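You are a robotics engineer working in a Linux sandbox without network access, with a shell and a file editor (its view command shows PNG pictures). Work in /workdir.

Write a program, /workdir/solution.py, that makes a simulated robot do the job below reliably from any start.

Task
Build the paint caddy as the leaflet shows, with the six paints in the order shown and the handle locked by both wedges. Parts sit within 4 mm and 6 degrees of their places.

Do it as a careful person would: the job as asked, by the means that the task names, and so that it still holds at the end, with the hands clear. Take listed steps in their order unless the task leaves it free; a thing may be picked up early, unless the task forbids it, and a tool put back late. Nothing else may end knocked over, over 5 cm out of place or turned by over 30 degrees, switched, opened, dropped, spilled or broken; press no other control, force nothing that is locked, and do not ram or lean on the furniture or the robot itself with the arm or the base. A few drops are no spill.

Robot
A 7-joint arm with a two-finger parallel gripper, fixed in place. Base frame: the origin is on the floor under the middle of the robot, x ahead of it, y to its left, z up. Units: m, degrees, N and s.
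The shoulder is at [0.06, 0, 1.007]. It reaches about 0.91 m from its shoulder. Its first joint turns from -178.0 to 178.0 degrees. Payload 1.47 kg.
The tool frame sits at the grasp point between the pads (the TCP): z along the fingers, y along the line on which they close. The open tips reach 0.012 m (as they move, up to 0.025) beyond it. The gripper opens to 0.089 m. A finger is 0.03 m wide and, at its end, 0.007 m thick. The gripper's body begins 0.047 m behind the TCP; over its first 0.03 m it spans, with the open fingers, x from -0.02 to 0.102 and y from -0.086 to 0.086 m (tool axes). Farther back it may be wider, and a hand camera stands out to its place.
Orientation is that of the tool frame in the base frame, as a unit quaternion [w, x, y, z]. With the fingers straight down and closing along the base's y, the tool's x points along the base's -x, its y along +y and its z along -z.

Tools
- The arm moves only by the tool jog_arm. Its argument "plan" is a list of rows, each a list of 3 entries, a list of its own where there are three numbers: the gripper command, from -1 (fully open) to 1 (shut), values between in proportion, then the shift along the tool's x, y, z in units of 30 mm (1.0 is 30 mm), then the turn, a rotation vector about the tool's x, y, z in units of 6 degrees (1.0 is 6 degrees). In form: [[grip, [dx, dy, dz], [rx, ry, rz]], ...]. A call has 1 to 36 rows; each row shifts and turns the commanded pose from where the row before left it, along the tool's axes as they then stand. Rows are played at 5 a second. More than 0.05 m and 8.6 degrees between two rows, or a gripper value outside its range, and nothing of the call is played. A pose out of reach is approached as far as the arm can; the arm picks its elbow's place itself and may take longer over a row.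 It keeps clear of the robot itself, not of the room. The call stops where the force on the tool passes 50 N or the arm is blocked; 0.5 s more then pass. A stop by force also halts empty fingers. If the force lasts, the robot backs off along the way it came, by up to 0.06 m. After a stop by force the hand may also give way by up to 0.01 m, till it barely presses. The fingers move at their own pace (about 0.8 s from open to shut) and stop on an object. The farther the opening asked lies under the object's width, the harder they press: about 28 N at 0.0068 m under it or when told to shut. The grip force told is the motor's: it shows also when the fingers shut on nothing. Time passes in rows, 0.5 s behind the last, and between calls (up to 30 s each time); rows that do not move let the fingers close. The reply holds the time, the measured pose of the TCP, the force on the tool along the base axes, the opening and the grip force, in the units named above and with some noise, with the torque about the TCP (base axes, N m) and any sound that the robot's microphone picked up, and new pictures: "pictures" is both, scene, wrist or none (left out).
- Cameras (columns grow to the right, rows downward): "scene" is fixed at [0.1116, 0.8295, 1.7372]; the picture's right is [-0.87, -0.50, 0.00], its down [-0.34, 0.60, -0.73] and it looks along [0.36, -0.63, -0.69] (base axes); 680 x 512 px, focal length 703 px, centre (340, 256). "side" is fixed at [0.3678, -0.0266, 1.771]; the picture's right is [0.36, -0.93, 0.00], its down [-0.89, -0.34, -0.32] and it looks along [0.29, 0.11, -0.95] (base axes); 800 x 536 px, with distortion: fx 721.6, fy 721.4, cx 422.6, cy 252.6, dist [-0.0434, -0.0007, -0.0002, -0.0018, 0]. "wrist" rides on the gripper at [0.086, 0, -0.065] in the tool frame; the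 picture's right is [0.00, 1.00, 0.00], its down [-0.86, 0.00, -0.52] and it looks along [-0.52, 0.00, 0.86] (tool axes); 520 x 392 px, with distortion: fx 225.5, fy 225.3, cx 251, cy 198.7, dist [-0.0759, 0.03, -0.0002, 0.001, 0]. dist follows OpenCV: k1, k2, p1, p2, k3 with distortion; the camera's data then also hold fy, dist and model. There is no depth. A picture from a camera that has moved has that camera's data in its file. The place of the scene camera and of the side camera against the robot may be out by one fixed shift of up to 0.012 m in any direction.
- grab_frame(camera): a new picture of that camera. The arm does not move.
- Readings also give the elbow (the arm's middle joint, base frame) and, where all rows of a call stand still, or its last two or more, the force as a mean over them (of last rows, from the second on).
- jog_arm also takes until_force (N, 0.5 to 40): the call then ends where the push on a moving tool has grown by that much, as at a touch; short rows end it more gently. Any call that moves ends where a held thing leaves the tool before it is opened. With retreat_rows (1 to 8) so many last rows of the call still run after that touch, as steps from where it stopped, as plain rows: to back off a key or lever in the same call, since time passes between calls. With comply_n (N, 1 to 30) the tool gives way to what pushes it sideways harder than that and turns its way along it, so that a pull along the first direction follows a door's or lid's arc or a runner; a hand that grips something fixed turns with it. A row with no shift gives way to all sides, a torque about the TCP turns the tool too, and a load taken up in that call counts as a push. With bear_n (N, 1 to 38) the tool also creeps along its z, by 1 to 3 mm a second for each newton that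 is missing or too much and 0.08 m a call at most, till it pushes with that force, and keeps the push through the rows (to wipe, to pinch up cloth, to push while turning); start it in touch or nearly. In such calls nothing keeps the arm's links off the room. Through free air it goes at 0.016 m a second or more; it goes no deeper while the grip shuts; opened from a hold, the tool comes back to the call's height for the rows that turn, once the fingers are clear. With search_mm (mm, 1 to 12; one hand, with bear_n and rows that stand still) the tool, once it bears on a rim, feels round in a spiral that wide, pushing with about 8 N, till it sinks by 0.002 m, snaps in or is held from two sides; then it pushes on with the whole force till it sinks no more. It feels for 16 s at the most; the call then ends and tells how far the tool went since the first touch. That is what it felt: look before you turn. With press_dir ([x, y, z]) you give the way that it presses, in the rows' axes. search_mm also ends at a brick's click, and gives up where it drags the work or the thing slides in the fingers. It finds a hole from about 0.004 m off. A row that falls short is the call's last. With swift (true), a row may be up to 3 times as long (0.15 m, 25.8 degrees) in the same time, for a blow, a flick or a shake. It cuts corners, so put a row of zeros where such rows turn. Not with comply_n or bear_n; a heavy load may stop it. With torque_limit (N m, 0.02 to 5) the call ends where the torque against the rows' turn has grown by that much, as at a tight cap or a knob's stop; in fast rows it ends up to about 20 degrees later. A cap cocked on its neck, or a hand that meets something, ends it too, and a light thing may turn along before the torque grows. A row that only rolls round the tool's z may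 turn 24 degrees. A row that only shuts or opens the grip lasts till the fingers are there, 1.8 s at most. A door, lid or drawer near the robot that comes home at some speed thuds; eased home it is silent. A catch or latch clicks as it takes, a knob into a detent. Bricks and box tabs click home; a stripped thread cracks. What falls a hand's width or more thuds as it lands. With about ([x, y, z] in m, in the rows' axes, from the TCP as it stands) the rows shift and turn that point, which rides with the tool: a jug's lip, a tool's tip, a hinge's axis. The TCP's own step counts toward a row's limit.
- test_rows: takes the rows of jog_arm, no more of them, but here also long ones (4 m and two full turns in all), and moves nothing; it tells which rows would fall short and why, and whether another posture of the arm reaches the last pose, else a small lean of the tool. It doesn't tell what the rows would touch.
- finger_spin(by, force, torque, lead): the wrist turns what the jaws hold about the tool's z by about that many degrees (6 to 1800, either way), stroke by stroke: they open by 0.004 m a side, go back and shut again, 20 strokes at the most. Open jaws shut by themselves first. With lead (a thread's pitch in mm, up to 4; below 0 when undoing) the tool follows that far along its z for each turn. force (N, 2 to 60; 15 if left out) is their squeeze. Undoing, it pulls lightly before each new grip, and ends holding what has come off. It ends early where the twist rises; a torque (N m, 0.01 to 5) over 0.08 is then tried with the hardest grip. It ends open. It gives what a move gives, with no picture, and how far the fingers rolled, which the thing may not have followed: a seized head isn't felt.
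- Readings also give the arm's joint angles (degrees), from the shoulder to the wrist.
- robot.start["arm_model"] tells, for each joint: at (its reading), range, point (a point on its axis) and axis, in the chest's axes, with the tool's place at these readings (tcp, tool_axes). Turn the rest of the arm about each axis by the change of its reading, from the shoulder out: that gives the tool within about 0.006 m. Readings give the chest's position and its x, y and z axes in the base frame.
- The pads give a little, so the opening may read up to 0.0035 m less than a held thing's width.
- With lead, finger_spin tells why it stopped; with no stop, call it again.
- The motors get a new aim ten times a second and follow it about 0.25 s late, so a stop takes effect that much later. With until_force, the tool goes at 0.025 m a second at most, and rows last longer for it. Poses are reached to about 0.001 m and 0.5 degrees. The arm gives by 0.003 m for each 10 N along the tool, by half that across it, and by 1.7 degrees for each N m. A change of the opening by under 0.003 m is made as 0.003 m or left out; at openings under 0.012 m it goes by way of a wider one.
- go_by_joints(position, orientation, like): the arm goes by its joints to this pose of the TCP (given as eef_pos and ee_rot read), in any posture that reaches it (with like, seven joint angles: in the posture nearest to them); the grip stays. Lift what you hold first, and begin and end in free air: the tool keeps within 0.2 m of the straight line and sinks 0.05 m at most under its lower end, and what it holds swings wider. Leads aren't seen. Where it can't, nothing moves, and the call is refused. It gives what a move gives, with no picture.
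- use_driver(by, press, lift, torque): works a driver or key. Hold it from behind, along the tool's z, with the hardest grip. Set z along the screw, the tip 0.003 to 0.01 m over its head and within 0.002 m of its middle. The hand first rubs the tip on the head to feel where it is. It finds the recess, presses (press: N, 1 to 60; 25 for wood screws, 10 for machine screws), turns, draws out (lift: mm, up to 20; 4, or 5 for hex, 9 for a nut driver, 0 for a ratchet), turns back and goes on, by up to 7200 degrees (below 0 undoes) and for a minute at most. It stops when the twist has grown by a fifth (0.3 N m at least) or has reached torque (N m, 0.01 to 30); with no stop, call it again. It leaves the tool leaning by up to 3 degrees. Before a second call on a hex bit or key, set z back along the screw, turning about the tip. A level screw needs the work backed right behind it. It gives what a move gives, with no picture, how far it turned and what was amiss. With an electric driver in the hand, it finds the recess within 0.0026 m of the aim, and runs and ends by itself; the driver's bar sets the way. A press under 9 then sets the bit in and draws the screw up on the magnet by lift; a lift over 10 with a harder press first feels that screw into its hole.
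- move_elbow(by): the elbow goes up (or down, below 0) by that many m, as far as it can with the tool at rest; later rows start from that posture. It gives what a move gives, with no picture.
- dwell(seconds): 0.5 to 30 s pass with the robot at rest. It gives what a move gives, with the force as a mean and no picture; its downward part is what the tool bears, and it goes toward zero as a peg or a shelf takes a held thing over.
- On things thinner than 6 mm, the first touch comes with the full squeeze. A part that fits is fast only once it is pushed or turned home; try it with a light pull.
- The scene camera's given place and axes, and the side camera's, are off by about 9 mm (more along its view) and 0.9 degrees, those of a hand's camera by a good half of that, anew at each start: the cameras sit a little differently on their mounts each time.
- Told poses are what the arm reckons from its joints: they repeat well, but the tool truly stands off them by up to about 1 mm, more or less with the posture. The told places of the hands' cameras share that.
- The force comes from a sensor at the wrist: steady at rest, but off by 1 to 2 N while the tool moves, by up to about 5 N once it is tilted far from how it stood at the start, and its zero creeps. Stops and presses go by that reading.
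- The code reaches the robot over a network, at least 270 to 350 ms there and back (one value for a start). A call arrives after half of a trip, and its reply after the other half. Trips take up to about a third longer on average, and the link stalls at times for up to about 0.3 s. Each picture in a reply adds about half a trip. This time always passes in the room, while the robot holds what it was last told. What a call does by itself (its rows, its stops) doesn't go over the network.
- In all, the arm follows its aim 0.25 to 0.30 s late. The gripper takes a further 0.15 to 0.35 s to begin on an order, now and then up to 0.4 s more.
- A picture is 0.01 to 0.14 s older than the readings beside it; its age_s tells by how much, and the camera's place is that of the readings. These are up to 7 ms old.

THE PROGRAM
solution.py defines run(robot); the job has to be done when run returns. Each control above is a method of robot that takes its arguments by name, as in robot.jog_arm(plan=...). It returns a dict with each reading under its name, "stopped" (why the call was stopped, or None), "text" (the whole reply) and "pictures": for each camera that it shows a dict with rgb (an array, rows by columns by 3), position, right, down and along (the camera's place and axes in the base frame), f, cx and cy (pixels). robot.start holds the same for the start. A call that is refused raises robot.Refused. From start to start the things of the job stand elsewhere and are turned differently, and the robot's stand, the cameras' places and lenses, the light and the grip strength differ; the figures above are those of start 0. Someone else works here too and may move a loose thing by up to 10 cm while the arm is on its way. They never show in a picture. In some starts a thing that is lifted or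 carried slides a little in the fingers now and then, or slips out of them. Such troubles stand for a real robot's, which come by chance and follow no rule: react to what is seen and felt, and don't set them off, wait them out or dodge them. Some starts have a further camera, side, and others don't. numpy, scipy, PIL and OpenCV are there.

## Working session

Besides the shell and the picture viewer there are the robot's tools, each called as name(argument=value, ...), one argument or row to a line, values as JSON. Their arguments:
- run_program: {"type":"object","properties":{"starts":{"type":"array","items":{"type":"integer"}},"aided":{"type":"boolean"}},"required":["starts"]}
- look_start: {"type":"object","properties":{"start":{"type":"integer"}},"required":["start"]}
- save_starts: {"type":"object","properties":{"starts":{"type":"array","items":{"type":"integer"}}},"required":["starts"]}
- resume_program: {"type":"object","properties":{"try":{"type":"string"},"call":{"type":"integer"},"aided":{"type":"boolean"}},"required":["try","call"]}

Start 0 reads:
time: 0.0
eef_pos: [0.3911, -0.0035, 1.0692]
ee_rot: [0.0, 0.0, 1.0, 0.0]
ft_force: [0.0, 0.0, 0.0]
wrist_torque: [0.0, 0.0, 0.0]
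finger_gap: 0.0888
grip_force: 0.1
joint angles: [81.8, -59.4, -47.4, 123.2, -40.3, 102.1, -137.2]
elbow: [0.0649, -0.2369, 1.1869]
chest position: [0.0001, 0.0001, 1.0069]
chest axes: [[1.0, 0.0, 0.0], [0.0, 1.0, 0.0], [0.0, 0.0, 1.0]]
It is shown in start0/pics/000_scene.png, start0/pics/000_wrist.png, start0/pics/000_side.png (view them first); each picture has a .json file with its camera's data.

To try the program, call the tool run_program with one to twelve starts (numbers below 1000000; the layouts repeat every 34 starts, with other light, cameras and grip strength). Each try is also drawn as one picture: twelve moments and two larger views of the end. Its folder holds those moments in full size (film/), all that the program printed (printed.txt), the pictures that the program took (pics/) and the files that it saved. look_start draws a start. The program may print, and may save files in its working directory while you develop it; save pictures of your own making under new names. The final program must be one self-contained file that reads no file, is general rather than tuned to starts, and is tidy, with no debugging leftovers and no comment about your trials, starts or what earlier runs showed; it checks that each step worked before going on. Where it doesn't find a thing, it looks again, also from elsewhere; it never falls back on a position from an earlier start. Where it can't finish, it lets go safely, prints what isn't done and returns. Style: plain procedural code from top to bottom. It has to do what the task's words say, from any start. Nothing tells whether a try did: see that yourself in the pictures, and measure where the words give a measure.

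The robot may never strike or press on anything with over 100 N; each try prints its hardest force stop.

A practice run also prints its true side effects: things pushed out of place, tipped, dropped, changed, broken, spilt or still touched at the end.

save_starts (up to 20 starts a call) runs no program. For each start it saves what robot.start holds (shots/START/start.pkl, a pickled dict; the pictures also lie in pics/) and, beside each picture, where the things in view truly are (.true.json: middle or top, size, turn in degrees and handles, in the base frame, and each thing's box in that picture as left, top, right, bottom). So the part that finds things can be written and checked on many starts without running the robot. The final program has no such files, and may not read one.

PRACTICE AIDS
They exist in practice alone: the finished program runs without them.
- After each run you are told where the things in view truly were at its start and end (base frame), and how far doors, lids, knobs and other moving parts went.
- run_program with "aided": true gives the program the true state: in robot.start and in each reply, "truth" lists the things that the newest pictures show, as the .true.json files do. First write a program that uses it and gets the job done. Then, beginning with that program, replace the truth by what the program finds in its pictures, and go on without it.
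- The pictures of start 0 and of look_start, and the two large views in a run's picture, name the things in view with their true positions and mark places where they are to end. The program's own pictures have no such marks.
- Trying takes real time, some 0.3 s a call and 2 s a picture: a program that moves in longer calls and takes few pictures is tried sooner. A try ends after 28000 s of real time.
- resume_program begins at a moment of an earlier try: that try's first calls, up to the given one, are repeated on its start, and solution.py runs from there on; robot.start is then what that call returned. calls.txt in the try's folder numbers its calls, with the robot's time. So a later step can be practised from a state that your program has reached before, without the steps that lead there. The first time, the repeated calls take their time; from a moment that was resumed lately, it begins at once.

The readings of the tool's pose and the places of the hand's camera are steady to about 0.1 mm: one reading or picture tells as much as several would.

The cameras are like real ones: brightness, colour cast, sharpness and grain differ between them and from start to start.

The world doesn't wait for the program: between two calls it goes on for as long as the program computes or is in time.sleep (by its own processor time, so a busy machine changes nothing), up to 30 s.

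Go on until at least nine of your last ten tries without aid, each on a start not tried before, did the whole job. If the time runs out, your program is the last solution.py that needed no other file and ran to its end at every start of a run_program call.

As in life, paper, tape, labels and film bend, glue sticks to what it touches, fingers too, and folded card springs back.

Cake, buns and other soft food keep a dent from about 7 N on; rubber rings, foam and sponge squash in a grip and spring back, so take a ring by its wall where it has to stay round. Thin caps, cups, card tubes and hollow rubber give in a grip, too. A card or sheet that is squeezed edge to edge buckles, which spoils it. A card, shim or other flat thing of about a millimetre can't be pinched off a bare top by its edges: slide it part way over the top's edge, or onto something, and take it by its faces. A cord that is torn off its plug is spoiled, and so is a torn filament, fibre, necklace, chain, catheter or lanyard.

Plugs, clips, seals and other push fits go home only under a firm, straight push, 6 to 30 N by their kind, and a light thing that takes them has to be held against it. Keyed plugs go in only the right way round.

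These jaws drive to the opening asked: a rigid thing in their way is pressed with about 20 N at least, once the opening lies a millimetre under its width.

```bash
cd /workdir; ls -laR . | head -50; for f in start0/pics/*.json; do echo $f; cat $f; echo; done
```

```text
.:
total 16
drwxr-xr-x  4 agent agent 4096 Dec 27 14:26 .
drwxr-xr-x 22 root  root  4096 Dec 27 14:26 ..
drwxr-xr-x  2 agent agent 4096 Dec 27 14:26 pics
drwxr-xr-x  3 agent agent 4096 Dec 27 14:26 start0

./pics:
total 8
drwxr-xr-x 2 agent agent 4096 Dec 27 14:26 .
drwxr-xr-x 4 agent agent 4096 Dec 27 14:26 ..

./start0:
total 12
drwxr-xr-x 3 agent agent 4096 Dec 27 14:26 .
drwxr-xr-x 4 agent agent 4096 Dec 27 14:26 ..
drwxr-xr-x 2 agent agent 4096 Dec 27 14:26 pics

./start0/pics:
total 1564
drwxr-xr-x 2 agent agent   4096 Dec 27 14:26 .
drwxr-xr-x 3 agent agent   4096 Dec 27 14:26 ..
-rw-r--r-- 1 agent agent    198 Jan  1  1970 000_scene.json
-rw-r--r-- 1 agent agent 570658 Jan  1  1970 000_scene.png
-rw-r--r-- 1 agent agent    276 Jan  1  1970 000_side.json
-rw-r--r-- 1 agent agent 680077 Jan  1  1970 000_side.png
-rw-r--r-- 1 agent agent    273 Jan  1  1970 000_wrist.json
-rw-r--r-- 1 agent agent 319921 Jan  1  1970 000_wrist.png
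start0/pics/000_scene.json
{"position": [0.1116, 0.8295, 1.7372], "right": [-0.8662, -0.4997, 0.0], "down": [-0.3434, 0.5953, -0.7264], "along": [0.363, -0.6293, -0.6872], "f": 703.4, "cx": 340.0, "cy": 256.0, "age_s": 0.042}
start0/pics/000_side.json
{"position": [0.3678, -0.0266, 1.771], "right": [0.359, -0.9333, 0.0], "down": [-0.8857, -0.3407, -0.3154], "along": [0.2944, 0.1132, -0.949], "f": 721.6, "cx": 422.6, "cy": 252.6, "fy": 721.4, "dist": [-0.0434, -0.0007, -0.0002, -0.0018, 0], "model": "radial", "age_s": 0.02}
start0/pics/000_wrist.json
{"position": [0.3055, -0.0028, 1.134], "right": [0.0007, 1.0, -0.0005], "down": [0.8564, -0.0004, 0.5163], "along": [0.5163, -0.0008, -0.8564], "f": 225.5, "cx": 251.0, "cy": 198.7, "fy": 225.3, "dist": [-0.0759, 0.03, -0.0002, 0.001, 0], "model": "radial", "age_s": 0.048}
```

View /workdir/start0/pics/000_scene.png

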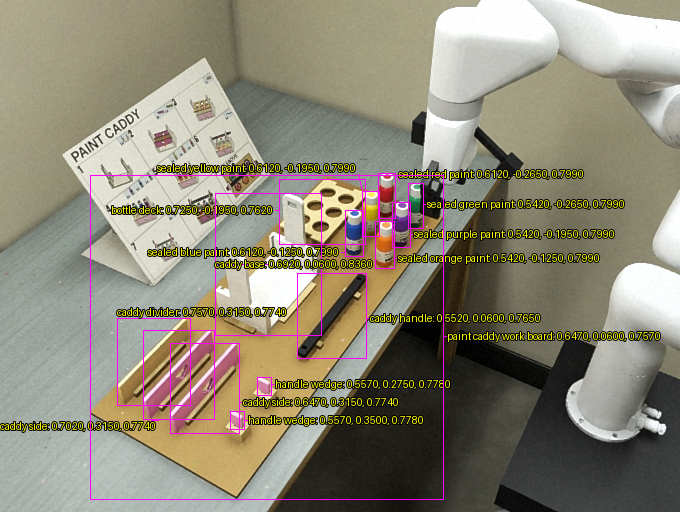

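View /workdir/start0/pics/000_wrist.png

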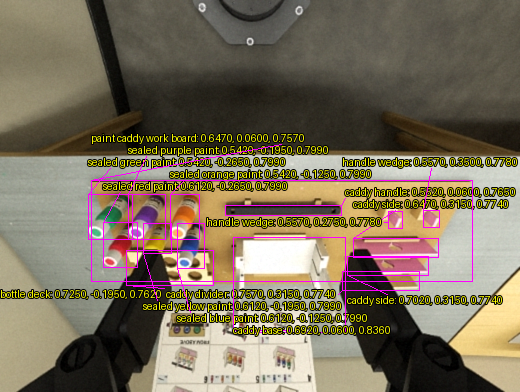

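View /workdir/start0/pics/000_side.png

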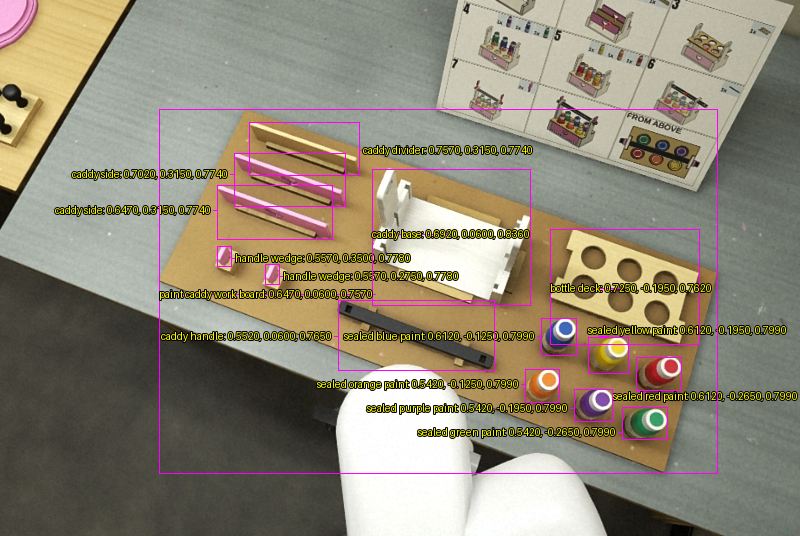

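save_starts(
  starts=[0,1,2,3,4,5,6,7,8,9,10,11,12,13,14,15,16,17,18,19],
)

```text
shots/0: start.pkl, pics/000_scene.true.json, pics/000_wrist.true.json, pics/000_side.true.json
shots/1: start.pkl, pics/000_scene.true.json, pics/000_wrist.true.json, pics/000_side.true.json
shots/2: start.pkl, pics/000_scene.true.json, pics/000_wrist.true.json, pics/000_side.true.json
shots/3: start.pkl, pics/000_scene.true.json, pics/000_wrist.true.json, pics/000_side.true.json
shots/4: start.pkl, pics/000_scene.true.json, pics/000_wrist.true.json, pics/000_side.true.json
shots/5: start.pkl, pics/000_scene.true.json, pics/000_wrist.true.json, pics/000_side.true.json
shots/6: start.pkl, pics/000_scene.true.json, pics/000_wrist.true.json, pics/000_side.true.json
shots/7: start.pkl, pics/000_scene.true.json, pics/000_wrist.true.json, pics/000_side.true.json
shots/8: start.pkl, pics/000_scene.true.json, pics/000_wrist.true.json, pics/000_side.true.json
shots/9: start.pkl, pics/000_scene.true.json, pics/000_wrist.true.json, pics/000_side.true.json
shots/10: start.pkl, pics/000_scene.true.json, pics/000_wrist.true.json, pics/000_side.true.json
shots/11: start.pkl, pics/000_scene.true.json, pics/000_wrist.true.json, pics/000_side.true.json
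shots/12: start.pkl, pics/000_scene.true.json, pics/000_wrist.true.json, pics/000_side.true.json
shots/13: start.pkl, pics/000_scene.true.json, pics/000_wrist.true.json, pics/000_side.true.json
shots/14: start.pkl, pics/000_scene.true.json, pics/000_wrist.true.json, pics/000_side.true.json
shots/15: start.pkl, pics/000_scene.true.json, pics/000_wrist.true.json, pics/000_side.true.json
shots/16: start.pkl, pics/000_scene.true.json, pics/000_wrist.true.json, pics/000_side.true.json
shots/17: start.pkl, pics/000_scene.true.json, pics/000_wrist.true.json, pics/000_side.true.json
shots/18: start.pkl, pics/000_scene.true.json, pics/000_wrist.true.json, pics/000_side.true.json
shots/19: start.pkl, pics/000_scene.true.json, pics/000_wrist.true.json, pics/000_side.true.json
```

```bash
cd /workdir; ls -R shots | head -40; nproc; free -g; python3 -c "import cv2, scipy, numpy; print(cv2.__version__, scipy.__version__, numpy.__version__)"; python3 --version; pip list 2>/dev/null
```

```text
shots:
0
1
10
11
12
13
14
15
16
17
18
19
2
3
4
5
6
7
8
9

shots/0:
pics
start.pkl

shots/0/pics:
000_scene.json
000_scene.png
000_scene.true.json
000_side.json
000_side.png
000_side.true.json
000_wrist.json
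000_wrist.png
000_wrist.true.json

shots/1:
pics
start.pkl
2
               total        used        free      shared  buff/cache   available
Mem:               3           0           3           0           0           3
Swap:              0           0           0
4.12.0 1.16.1 2.3.5
Python 3.13.15
```

save_starts(
  starts=[20,21,22,23,24,25,26,27,28,29,30,31,32,33,34,35,36,37,38,39],
)

```text
shots/20: start.pkl, pics/000_scene.true.json, pics/000_wrist.true.json, pics/000_side.true.json
shots/21: start.pkl, pics/000_scene.true.json, pics/000_wrist.true.json, pics/000_side.true.json
shots/22: start.pkl, pics/000_scene.true.json, pics/000_wrist.true.json, pics/000_side.true.json
shots/23: start.pkl, pics/000_scene.true.json, pics/000_wrist.true.json, pics/000_side.true.json
shots/24: start.pkl, pics/000_scene.true.json, pics/000_wrist.true.json, pics/000_side.true.json
shots/25: start.pkl, pics/000_scene.true.json, pics/000_wrist.true.json, pics/000_side.true.json
shots/26: start.pkl, pics/000_scene.true.json, pics/000_wrist.true.json, pics/000_side.true.json
shots/27: start.pkl, pics/000_scene.true.json, pics/000_wrist.true.json, pics/000_side.true.json
shots/28: start.pkl, pics/000_scene.true.json, pics/000_wrist.true.json, pics/000_side.true.json
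shots/29: start.pkl, pics/000_scene.true.json, pics/000_wrist.true.json, pics/000_side.true.json
shots/30: start.pkl, pics/000_scene.true.json, pics/000_wrist.true.json, pics/000_side.true.json
shots/31: start.pkl, pics/000_scene.true.json, pics/000_wrist.true.json, pics/000_side.true.json
shots/32: start.pkl, pics/000_scene.true.json, pics/000_wrist.true.json, pics/000_side.true.json
shots/33: start.pkl, pics/000_scene.true.json, pics/000_wrist.true.json, pics/000_side.true.json
shots/34: start.pkl, pics/000_scene.true.json, pics/000_wrist.true.json, pics/000_side.true.json
shots/35: start.pkl, pics/000_scene.true.json, pics/000_wrist.true.json, pics/000_side.true.json
shots/36: start.pkl, pics/000_scene.true.json, pics/000_wrist.true.json, pics/000_side.true.json
shots/37: start.pkl, pics/000_scene.true.json, pics/000_wrist.true.json, pics/000_side.true.json
shots/38: start.pkl, pics/000_scene.true.json, pics/000_wrist.true.json, pics/000_side.true.json
shots/39: start.pkl, pics/000_scene.true.json, pics/000_wrist.true.json, pics/000_side.true.json
```

```bash
cd /workdir; cat shots/0/pics/000_scene.true.json; echo; python3 -c "
import pickle
d=pickle.load(open('shots/0/start.pkl','rb'))
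for k,v in d.items():
    if k=='pictures':
        for c,p in v.items(): print(c,{a:(b if a!='rgb' else b.shape) for a,b in p.items()})
    else: print(k,v)
"
```

```text
{"time_s": 0.0, "things": [{"name": "caddy side", "centre": [0.647, 0.315, 0.774], "size": [0.171, 0.006, 0.051], "yaw": -90.0, "tilt": 0, "foot_top_z": [0.749, 0.8], "box": [170, 343, 239, 433]}, {"name": "caddy side", "centre": [0.702, 0.315, 0.774], "size": [0.171, 0.006, 0.051], "yaw": -90.0, "tilt": 0, "foot_top_z": [0.749, 0.8], "box": [143, 330, 214, 419]}, {"name": "caddy divider", "centre": [0.757, 0.315, 0.774], "size": [0.171, 0.006, 0.051], "yaw": -90.0, "tilt": 0, "foot_top_z": [0.749, 0.8], "box": [117, 318, 190, 405]}, {"name": "bottle deck", "centre": [0.725, -0.195, 0.762], "size": [0.19, 0.11, 0.006], "yaw": -90.0, "tilt": 0, "foot_top_z": [0.759, 0.765], "box": [279, 179, 365, 244]}, {"name": "sealed red paint", "centre": [0.612, -0.265, 0.799], "size": [0.034, 0.034, 0.1], "yaw": -82.0, "tilt": 0, "foot_top_z": [0.749, 0.848], "box": [378, 173, 395, 218]}, {"name": "sealed orange paint", "centre": [0.542, -0.125, 0.799], "size": [0.034, 0.034, 0.1], "yaw": -104.0, "tilt": 0, "foot_top_z": [0.749, 0.848], "box": [375, 221, 394, 268]}, {"name": "sealed yellow paint", "centre": [0.612, -0.195, 0.799], "size": [0.034, 0.034, 0.1], "yaw": -70.0, "tilt": 0, "foot_top_z": [0.749, 0.848], "box": [362, 191, 379, 236]}, {"name": "sealed green paint", "centre": [0.542, -0.265, 0.799], "size": [0.034, 0.034, 0.1], "yaw": -95.0, "tilt": 0, "foot_top_z": [0.749, 0.848], "box": [408, 183, 423, 228]}, {"name": "sealed blue paint", "centre": [0.612, -0.125, 0.799], "size": [0.034, 0.034, 0.1], "yaw": -78.0, "tilt": 0, "foot_top_z": [0.749, 0.848], "box": [345, 210, 363, 256]}, {"name": "sealed purple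 paint", "centre": [0.542, -0.195, 0.799], "size": [0.034, 0.034, 0.1], "yaw": -108.0, "tilt": 0, "foot_top_z": [0.749, 0.848], "box": [392, 202, 410, 247]}, {"name": "caddy handle", "centre": [0.552, 0.06, 0.765], "size": [0.228, 0.018, 0.012], "yaw": -90.0, "tilt": 0, "foot_top_z": [0.759, 0.771], "box": [297, 273, 366, 358]}, {"name": "handle wedge", "centre": [0.557, 0.275, 0.778], "size": [0.006, 0.022, 0.054], "yaw": -90.0, "tilt": 0, "foot_top_z": [0.751, 0.805], "box": [257, 377, 271, 395]}, {"name": "handle wedge", "centre": [0.557, 0.35, 0.778], "size": [0.006, 0.022, 0.054], "yaw": -90.0, "tilt": 0, "foot_top_z": [0.751, 0.805], "box": [230, 411, 244, 429]}, {"name": "caddy base", "centre": [0.692, 0.06, 0.836], "size": [0.19, 0.11, 0.174], "yaw": -90.0, "tilt": 0, "foot_top_z": [0.749, 0.923], "box": [215, 193, 321, 335]}, {"name": "paint caddy work board", "centre": [0.647, 0.06, 0.757], "size": [0.76, 0.3, 0.035], "yaw": -90.0, "tilt": 0, "foot_top_z": [0.74, 0.775], "box": [90, 175, 443, 499]}]}
stopped None
text time: 0.0
eef_pos: [0.3911, -0.0035, 1.0692]
ee_rot: [0.0, 0.0, 1.0, 0.0]
ft_force: [0.0, 0.0, 0.0]
wrist_torque: [0.0, 0.0, 0.0]
finger_gap: 0.0888
grip_force: 0.1
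joint angles: [81.8, -59.4, -47.4, 123.2, -40.3, 102.1, -137.2]
elbow: [0.0649, -0.2369, 1.1869]
chest position: [0.0001, 0.0001, 1.0069]
chest axes: [[1.0, 0.0, 0.0], [0.0, 1.0, 0.0], [0.0, 0.0, 1.0]]
time 0.0
eef_pos [0.3911, -0.0035, 1.0692]
ee_rot [0.0, 0.0, 1.0, 0.0]
ft_force [0.0, 0.0, 0.0]
wrist_torque [0.0, 0.0, 0.0]
finger_gap 0.0888
grip_force 0.1
joint angles [81.8, -59.4, -47.4, 123.2, -40.3, 102.1, -137.2]
elbow [0.0649, -0.2369, 1.1869]
chest position [0.0001, 0.0001, 1.0069]
chest axes [[1.0, 0.0, 0.0], [0.0, 1.0, 0.0], [0.0, 0.0, 1.0]]
scene {'position': array([0.1116, 0.8295, 1.7372]), 'right': array([-0.8662, -0.4997,  0.    ]), 'down': array([-0.3434,  0.5953, -0.7264]), 'along': array([ 0.363 , -0.6293, -0.6872]), 'f': 703.4, 'cx': 340.0, 'cy': 256.0, 'age_s': 0.042, 'rgb': (512, 680, 3)}
wrist {'position': array([ 0.3055, -0.0028,  1.134 ]), 'right': array([ 7.e-04,  1.e+00, -5.e-04]), 'down': array([ 8.564e-01, -4.000e-04,  5.163e-01]), 'along': array([ 5.163e-01, -8.000e-04, -8.564e-01]), 'f': 225.5, 'cx': 251.0, 'cy': 198.7, 'fy': 225.3, 'dist': array([-0.0759,  0.03  , -0.0002,  0.001 ,  0.    ]), 'model': 'radial', 'age_s': 0.048, 'rgb': (392, 520, 3)}
side {'position': array([ 0.3678, -0.0266,  1.771 ]), 'right': array([ 0.359 , -0.9333,  0.    ]), 'down': array([-0.8857, -0.3407, -0.3154]), 'along': array([ 0.2944,  0.1132, -0.949 ]), 'f': 721.6, 'cx': 422.6, 'cy': 252.6, 'fy': 721.4, 'dist': array([-0.0434, -0.0007, -0.0002, -0.0018,  0.    ]), 'model': 'radial', 'age_s': 0.02, 'rgb': (536, 800, 3)}
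arm_model {'at': [81.75, -59.38, -47.35, 123.23, -40.34, 102.09, -137.19], 'range': [[-175.0, 175.0], [-116.0, 118.0], [-175.0, 175.0], [-3.0, 181.0], [-175.0, 175.0], [-95.0, 178.0], [-175.0, 175.0]], 'point': [[0.06, 0.0, 0.0], [0.06, 0.0, 0.0], [0.0238, -0.2495, 0.1492], [0.0647, -0.2371, 0.1798], [0.3356, -0.0549, 0.309], [0.3356, -0.0549, 0.309], [0.3913, -0.0033, 0.212]], 'axis': [[0.0, 0.0, 1.0], [-0.9897, 0.1434, 0.0], [-0.1234, -0.8517, 0.5094], [-0.6167, 0.468, 0.633], [0.7179, 0.6641, 0.2085], [-0.679, 0.7341, -0.0002], [-0.0006, -0.0008, -1.0]], 'slides': [False, False, False, False, False, False, False], 'tcp': [0.3912, -0.0035, 0.0622], 'tool_axes': [[-1.0, 0.0007, 0.0006], [0.0007, 1.0, -0.0008], [-0.0006, -0.0008, -1.0]]}
```

```bash
cd /workdir; python3 -c "
import json,pickle,numpy as np
for s in range(40):
    d=pickle.load(open(f'shots/{s}/start.pkl','rb'))
    th={}
    for c in ['scene','side','wrist']:
        try: t=json.load(open(f'shots/{s}/pics/000_{c}.true.json'))['things']
        except: continue
        for x in t: th[(x['name'],tuple(x['centre']))]=x
    b=[x for x in th.values() if x['name']=='paint caddy work board'][0]
    ba=[x for x in th.values() if x['name']=='caddy base'][0]
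    print(s,list(d['pictures']),d['eef_pos'],d['chest position'],'board',b['centre'],b['size'],b['yaw'],'base',ba['centre'],ba['size'],ba['yaw'],len(th))
"
python3 -c "
from PIL import Image
for k in range(4):
    W=Image.new('RGB',(680*3,512*3))
    for i in range(9):
        s=k*9+i
        W.paste(Image.open(f'shots/{s}/pics/000_scene.png'),(680*(i%3),512*(i//3)))
    W.save(f'pics/m{k}.png')
"
```

```text
0 ['scene', 'wrist', 'side'] [0.3911, -0.0035, 1.0692] [0.0001, 0.0001, 1.0069] board [0.647, 0.06, 0.757] [0.76, 0.3, 0.035] -90.0 base [0.692, 0.06, 0.836] [0.19, 0.11, 0.174] -90.0 15Traceback (most recent call last):
  File "<string>", line 10, in <module>
    b=[x for x in th.values() if x['name']=='paint caddy work board'][0]
      ~~~~~~~~~~~~~~~~~~~~~~~~~~~~~~~~~~~~~~~~~~~~~~~~~~~~~~~~~~~~~~~^^^
IndexError: list index out of range
```

View /workdir/pics/m0.png

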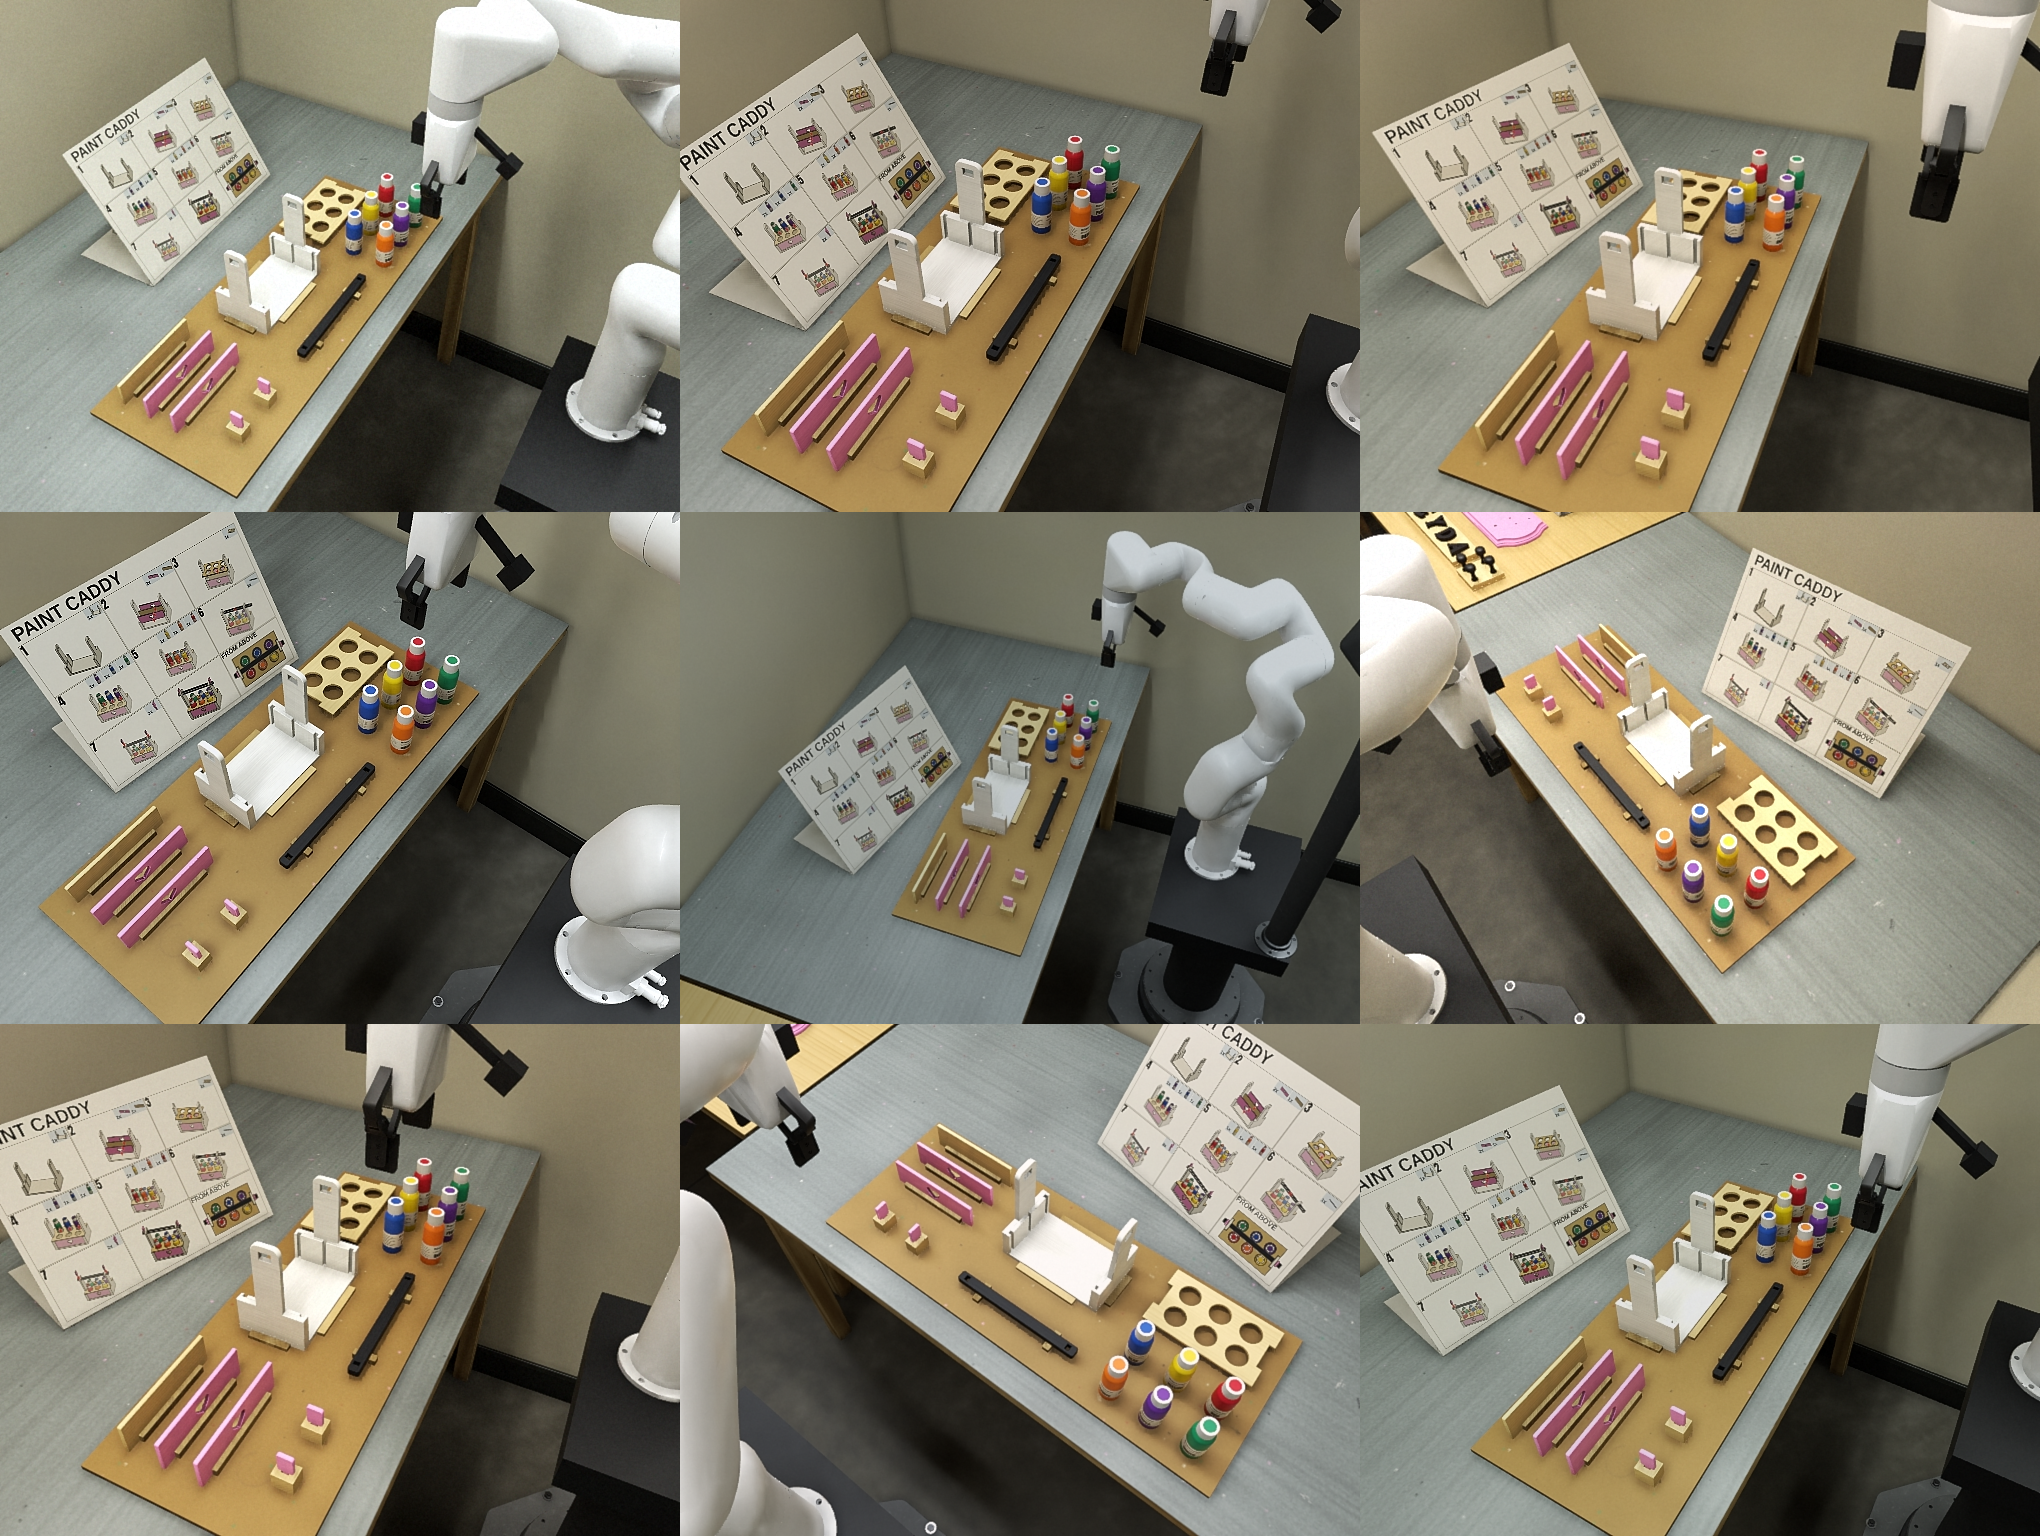

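```bash
cd /workdir; cat > tr.py <<'E'
import json,pickle,numpy as np
def things(s):
    th={}
    for c in ['scene','side','wrist']:
        try: t=json.load(open(f'shots/{s}/pics/000_{c}.true.json'))['things']
        except: continue
        for x in t: th[(x['name'],tuple(x['centre']))]=x
    return list(th.values())
def start(s): return pickle.load(open(f'shots/{s}/start.pkl','rb'))
E
python3 -c "
from tr import *
for s in range(40):
    d=start(s); th=things(s)
    ba=[x for x in th if x['name']=='caddy base'][0]
    print(s,list(d['pictures']),d['eef_pos'],d['chest position'][2],'base',ba['centre'],ba['yaw'],len(th), d['joint angles'])
for s in range(40):
    th=things(s)
    ba=[x for x in th if x['name']=='caddy base'][0]
    a=np.radians(ba['yaw']+90); R=np.array([[np.cos(a),np.sin(a)],[-np.sin(a),np.cos(a)]])
    print(s,' '.join('%s(%d,%d,%d)'%((x['name'].split()[1][:3],)+tuple(np.round(1000*R@(np.array(x['centre'])-ba['centre'])[:2]))+(x['yaw']-ba['yaw'],)) for x in th))
"
```

```text
0 ['scene', 'wrist', 'side'] [0.3911, -0.0035, 1.0692] 1.0069 base [0.692, 0.06, 0.836] -90.0 15 [81.8, -59.4, -47.4, 123.2, -40.3, 102.1, -137.2]Traceback (most recent call last):
  File "<string>", line 5, in <module>
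    ba=[x for x in th if x['name']=='caddy base'][0]
       ~~~~~~~~~~~~~~~~~~~~~~~~~~~~~~~~~~~~~~~~~~^^^
IndexError: list index out of range
```

```bash
cd /workdir; ls shots/1/pics; cat shots/1/pics/000_scene.true.json; echo; cat shots/2/pics/000_scene.true.json | head -c 1500
```

```text
000_scene.json
000_scene.png
000_scene.true.json
000_side.json
000_side.png
000_side.true.json
000_wrist.json
000_wrist.png
000_wrist.true.json
{"time_s": 0.0, "things": [{"name": "caddy side", "centre": [0.647, 0.315, 0.774], "size": [0.171, 0.006, 0.051], "yaw": -90.0, "tilt": 0, "foot_top_z": [0.749, 0.8], "box": [146, 347, 234, 471]}, {"name": "caddy side", "centre": [0.702, 0.315, 0.774], "size": [0.171, 0.006, 0.051], "yaw": -90.0, "tilt": 0, "foot_top_z": [0.749, 0.8], "box": [110, 333, 201, 454]}, {"name": "caddy divider", "centre": [0.757, 0.315, 0.774], "size": [0.171, 0.006, 0.051], "yaw": -90.0, "tilt": 0, "foot_top_z": [0.749, 0.8], "box": [75, 320, 170, 437]}, {"name": "bottle deck", "centre": [0.725, -0.195, 0.762], "size": [0.19, 0.11, 0.006], "yaw": -90.0, "tilt": 0, "foot_top_z": [0.759, 0.765], "box": [270, 150, 370, 222]}, {"name": "sealed red paint", "centre": [0.612, -0.265, 0.799], "size": [0.034, 0.034, 0.1], "yaw": -82.0, "tilt": 0, "foot_top_z": [0.749, 0.848], "box": [385, 136, 404, 190]}, {"name": "sealed orange paint", "centre": [0.542, -0.125, 0.799], "size": [0.034, 0.034, 0.1], "yaw": -104.0, "tilt": 0, "foot_top_z": [0.749, 0.848], "box": [389, 189, 412, 246]}, {"name": "sealed yellow paint", "centre": [0.612, -0.195, 0.799], "size": [0.034, 0.034, 0.1], "yaw": -70.0, "tilt": 0, "foot_top_z": [0.749, 0.848], "box": [369, 156, 389, 211]}, {"name": "sealed green paint", "centre": [0.542, -0.265, 0.799], "size": [0.034, 0.034, 0.1], "yaw": -95.0, "tilt":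 0, "foot_top_z": [0.749, 0.848], "box": [421, 145, 441, 200]}, {"name": "sealed blue paint", "centre": [0.612, -0.125, 0.799], "size": [0.034, 0.034, 0.1], "yaw": -78.0, "tilt": 0, "foot_top_z": [0.749, 0.848], "box": [351, 178, 372, 234]}, {"name": "sealed purple paint", "centre": [0.542, -0.195, 0.799], "size": [0.034, 0.034, 0.1], "yaw": -108.0, "tilt": 0, "foot_top_z": [0.749, 0.848], "box": [406, 166, 427, 222]}, {"name": "caddy handle", "centre": [0.552, 0.06, 0.765], "size": [0.228, 0.018, 0.012], "yaw": -90.0, "tilt": 0, "foot_top_z": [0.759, 0.771], "box": [306, 254, 381, 362]}, {"name": "handle wedge", "centre": [0.557, 0.275, 0.778], "size": [0.006, 0.022, 0.054], "yaw": -90.0, "tilt": 0, "foot_top_z": [0.751, 0.805], "box": [260, 391, 278, 412]}, {"name": "handle wedge", "centre": [0.557, 0.35, 0.778], "size": [0.006, 0.022, 0.054], "yaw": -90.0, "tilt": 0, "foot_top_z": [0.751, 0.805], "box": [227, 438, 247, 461]}]}
{"time_s": 0.0, "things": [{"name": "caddy side", "centre": [0.697, 0.215, 0.774], "size": [0.171, 0.006, 0.051], "yaw": -90.0, "tilt": 0, "foot_top_z": [0.749, 0.8], "box": [197, 351, 270, 480]}, {"name": "caddy side", "centre": [0.752, 0.215, 0.774], "size": [0.171, 0.006, 0.051], "yaw": -90.0, "tilt": 0, "foot_top_z": [0.749, 0.8], "box": [155, 340, 234, 466]}, {"name": "caddy divider", "centre": [0.807, 0.215, 0.774], "size": [0.171, 0.006, 0.051], "yaw": -90.0, "tilt": 0, "foot_top_z": [0.749, 0.8], "box": [115, 330, 200, 452]}, {"name": "bottle deck", "centre": [0.775, -0.295, 0.762], "size": [0.19, 0.11, 0.006], "yaw": -90.0, "tilt": 0, "foot_top_z": [0.759, 0.765], "box": [281, 170, 373, 234]}, {"name": "sealed red paint", "centre": [0.662, -0.365, 0.799], "size": [0.034, 0.034, 0.1], "yaw": -82.0, "tilt": 0, "foot_top_z": [0.749, 0.848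], "box": [390, 149, 408, 203]}, {"name": "sealed orange paint", "centre": [0.592, -0.225, 0.799], "size": [0.034, 0.034, 0.1], "yaw": -104.0, "tilt": 0, "foot_top_z": [0.749, 0.848], "box": [402, 194, 425, 252]}, {"name": "sealed yellow paint", "centre": [0.662, -0.295, 0.799], "size": [0.034, 0.034, 0.1], "yaw": -70.0, "tilt": 0, "foot_top_z": [0.749, 0.848], "box": [378, 167, 397, 222]}, {"name": "sealed green paint", "centre": [0.592, -0.365, 0.799], "size": [0.034, 0.034, 0.1], "yaw": -95.0, "tilt": 0, "foot_top_z": [0.749, 0.848], "box": [426, 156, 445, 210]}, {"name": "sealed blue paint", "centre": [0.662, -0.225, 0.799], "size":
```

```bash
cd /workdir; python3 -c "
from tr import *
for s in range(40):
    d=start(s); th=things(s)
    ba=[x for x in th if x['name']=='caddy handle'][0]
    print(s,len(d['pictures']),d['eef_pos'],d['chest position'][2],'handle',ba['centre'],ba['yaw'],len(th), d['joint angles'])
seen=set()
for s in range(40):
    th=things(s)
    ba=[x for x in th if x['name']=='caddy handle'][0]
    a=np.radians(ba['yaw']+90); R=np.array([[np.cos(a),np.sin(a)],[-np.sin(a),np.cos(a)]])
    t=(' '.join('%s(%d,%d,%d)'%((x['name'].split()[1][:3],)+tuple(5*np.round(200*R@(np.array(x['centre'])-ba['centre'])[:2]))+(x['yaw']-ba['yaw'],)) for x in th if 'board' not in x['name'] and 'base' not in x['name']))
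    if t not in seen: print(s,t)
    seen.add(t)
"
```

```text
0 3 [0.3911, -0.0035, 1.0692] 1.0069 handle [0.552, 0.06, 0.765] -90.0 15 [81.8, -59.4, -47.4, 123.2, -40.3, 102.1, -137.2]
1 3 [0.3672, -0.1223, 1.1054] 1.0071 handle [0.552, 0.06, 0.765] -90.0 13 [-93.1, -47.7, 43.1, 118.3, 30.8, 99.0, 124.4]
2 3 [0.3739, 0.1148, 1.122] 1.0069 handle [0.602, -0.04, 0.765] -90.0 13 [68.8, -34.1, -33.0, 115.9, -17.6, 93.6, -140.6]
3 3 [0.4764, -0.1197, 1.0988] 1.0072 handle [0.502, 0.06, 0.765] -90.0 15 [-56.1, -10.8, 35.7, 104.5, 6.4, 84.3, 158.6]
4 3 [0.3935, -0.2433, 1.0862] 1.007 handle [0.452, 0.01, 0.765] -90.0 14 [-39.8, -12.7, 3.2, 110.7, 0.7, 82.0, 143.3]
5 3 [0.3384, 0.1127, 1.0215] 1.0069 handle [0.502, 0.11, 0.765] -90.0 15 [60.6, -41.7, -28.9, 138.7, -19.1, 79.8, -138.2]
6 3 [0.4192, 0.2007, 1.1231] 1.0071 handle [0.452, 0.11, 0.765] -90.0 15 [65.3, -14.3, -30.4, 103.9, -7.3, 88.5, -144.2]
7 3 [0.3728, 0.2025, 1.1176] 1.0069 handle [0.502, -0.04, 0.765] -90.0 13 [59.1, -21.2, -20.4, 111.7, -7.3, 88.3, -139.9]
8 3 [0.3544, 0.1401, 1.0578] 1.0071 handle [0.502, 0.16, 0.765] -90.0 15 [63.2, -35.0, -27.9, 129.3, -15.8, 82.7, -138.2]
9 3 [0.4018, 0.3249, 1.0355] 1.007 handle [0.552, 0.01, 0.765] -90.0 13 [43.6, -1.5, 0.0, 107.3, 0.0, 74.2, -136.4]
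10 3 [0.472, 0.2498, 1.086] 1.0069 handle [0.502, 0.16, 0.765] -90.0 15 [28.2, 0.7, 3.1, 96.5, -0.1, 82.7, -148.7]
11 3 [0.4496, -0.1103, 1.0923] 1.0071 handle [0.452, 0.11, 0.765] -90.0 15 [-42.4, -15.6, 22.7, 111.2, 6.0, 83.2, 158.9]
12 3 [0.3589, -0.2919, 1.1073] 1.0069 handle [0.552, 0.06, 0.765] -90.0 13 [-31.9, -11.5, -10.9, 105.9, -2.1, 85.4, 137.6]
13 3 [0.3752, -0.0237, 1.0666] 1.007 handle [0.502, 0.11, 0.765] -90.0 15 [72.0, -57.8, -44.7, 126.3, -37.1, 99.7, -143.1]
14 3 [0.3907, -0.0344, 1.075] 1.0073 handle [0.502, 0.06, 0.765] -90.0 15 [67.9, -51.5, -45.7, 123.1, -34.3, 96.8, -149.2]
15 3 [0.3353, -0.1677, 1.1168] 1.007 handle [0.502, 0.01, 0.765] -90.0 13 [-37.3, -29.2, 4.2, 119.5, 2.1, 89.6, 146.4]
16 3 [0.3765, 0.1074, 1.0833] 1.0071 handle [0.552, 0.06, 0.765] -90.0 15 [68.9, -36.8, -35.2, 123.2, -20.2, 88.3, -140.0]
17 3 [0.3902, 0.0367, 1.0573] 1.0068 handle [0.552, 0.11, 0.765] -90.0 15 [74.9, -48.9, -45.4, 126.6, -32.4, 91.8, -139.9]
18 3 [0.2764, -0.2659, 1.0376] 1.007 handle [0.502, 0.01, 0.765] -90.0 13 [-51.2, -26.5, 0.3, 130.6, 0.1, 76.0, 129.1]
19 3 [0.3654, 0.14, 1.1194] 1.0071 handle [0.552, 0.06, 0.765] -90.0 13 [69.2, -32.6, -30.7, 116.4, -16.1, 92.4, -138.2]
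20 3 [0.4115, 0.2115, 1.0353] 1.007 handle [0.552, 0.01, 0.765] -90.0 15 [54.5, -14.3, -20.9, 119.6, -5.3, 73.9, -144.4]
21 3 [0.3641, -0.3661, 1.0254] 1.007 handle [0.602, -0.04, 0.765] -90.0 13 [-48.2, -0.5, -2.1, 107.8, 0.0, 72.7, 129.7]
22 3 [0.3823, 0.0159, 1.0944] 1.0069 handle [0.502, 0.01, 0.765] -90.0 15 [77.2, -52.4, -43.4, 120.9, -33.6, 100.4, -139.6]
23 3 [0.429, -0.1813, 1.1066] 1.007 handle [0.552, 0.06, 0.765] -90.0 13 [-39.4, -12.8, 11.4, 107.2, 2.5, 85.4, 151.5]
24 3 [0.3671, 0.1418, 1.0948] 1.0069 handle [0.452, 0.06, 0.765] -90.0 15 [63.7, -31.7, -28.1, 121.0, -14.4, 87.7, -140.1]
25 3 [0.2231, 0.2935, 1.0312] 1.0073 handle [0.502, 0.16, 0.765] -90.0 13 [61.8, -28.0, -0.7, 132.8, -0.3, 75.2, -118.7]
26 3 [0.4293, 0.3175, 1.0639] 1.0071 handle [0.552, 0.11, 0.765] -90.0 15 [38.7, 1.5, 2.1, 99.3, -0.1, 79.3, -139.3]
27 3 [0.3967, -0.3168, 1.0722] 1.0069 handle [0.602, 0.01, 0.765] -90.0 13 [-18.2, -3.6, -24.2, 103.3, -1.4, 80.0, 137.9]
28 3 [0.3768, -0.2685, 1.1128] 1.0071 handle [0.552, -0.04, 0.765] -90.0 13 [-36.2, -11.6, -3.5, 105.3, -0.7, 86.3, 140.3]
29 3 [0.4098, -0.0592, 1.1225] 1.0069 handle [0.452, 0.01, 0.765] -90.0 15 [-91.5, -48.3, 47.9, 110.9, 34.7, 103.3, 134.0]
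30 3 [0.4277, 0.1772, 1.0837] 1.0069 handle [0.552, 0.06, 0.765] -90.0 15 [79.9, -20.8, -44.6, 111.7, -14.6, 83.5, -141.1]
31 3 [0.4285, 0.0243, 1.0974] 1.0071 handle [0.452, 0.16, 0.765] -90.0 15 [79.9, -42.6, -50.2, 114.0, -31.5, 95.6, -144.9]
32 3 [0.3748, -0.1436, 1.0992] 1.0071 handle [0.452, 0.11, 0.765] -90.0 13 [-95.2, -44.2, 45.2, 117.4, 29.8, 96.1, 124.1]
33 3 [0.443, -0.1332, 1.0195] 1.0069 handle [0.452, 0.16, 0.765] -90.0 15 [-44.4, -15.2, 22.6, 122.8, 6.1, 71.4, 155.6]
34 3 [0.3983, -0.0195, 1.1116] 1.007 handle [0.552, 0.06, 0.765] -90.0 14 [-91.5, -58.1, 46.1, 114.2, 40.2, 108.6, 132.5]
35 3 [0.4296, 0.3171, 1.0582] 1.0071 handle [0.552, 0.06, 0.765] -90.0 13 [38.6, 1.4, 2.1, 100.3, -0.1, 78.3, -139.3]
36 3 [0.3893, 0.0383, 1.0767] 1.0069 handle [0.602, -0.04, 0.765] -90.0 13 [75.4, -47.8, -44.0, 123.4, -31.1, 94.3, -140.2]
37 3 [0.4073, -0.2198, 1.1054] 1.0071 handle [0.502, 0.06, 0.765] -90.0 13 [-41.1, -12.8, 7.6, 107.6, 1.7, 85.1, 146.2]
38 3 [0.3054, -0.2913, 1.0771] 1.0071 handle [0.452, 0.01, 0.765] -90.0 13 [-49.5, -18.8, -0.4, 117.9, -0.1, 81.1, 130.4]
39 3 [0.3644, -0.0658, 1.1235] 1.0071 handle [0.502, 0.11, 0.765] -90.0 13 [-98.6, -60.1, 41.5, 115.6, 38.2, 111.7, 121.4]
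0 sid(95,255,0) sid(150,255,0) div(205,255,0) dec(175,-255,0) red(60,-325,8) ora(-10,-185,-14) yel(60,-255,20) gre(-10,-325,-5) blu(60,-185,12) pur(-10,-255,-18) han(0,0,0) wed(5,215,0) wed(5,290,0)
```

```bash
cd /workdir; python3 -c "
from PIL import Image
for k in range(2):
    W=Image.new('RGB',(800*2,536*3))
    for i in range(6):
        s=k*6+i
        W.paste(Image.open(f'shots/{s}/pics/000_side.png'),(800*(i%2),536*(i//2)))
    W.save(f'pics/m{k}.png')
"
```

```text
(no output)
```

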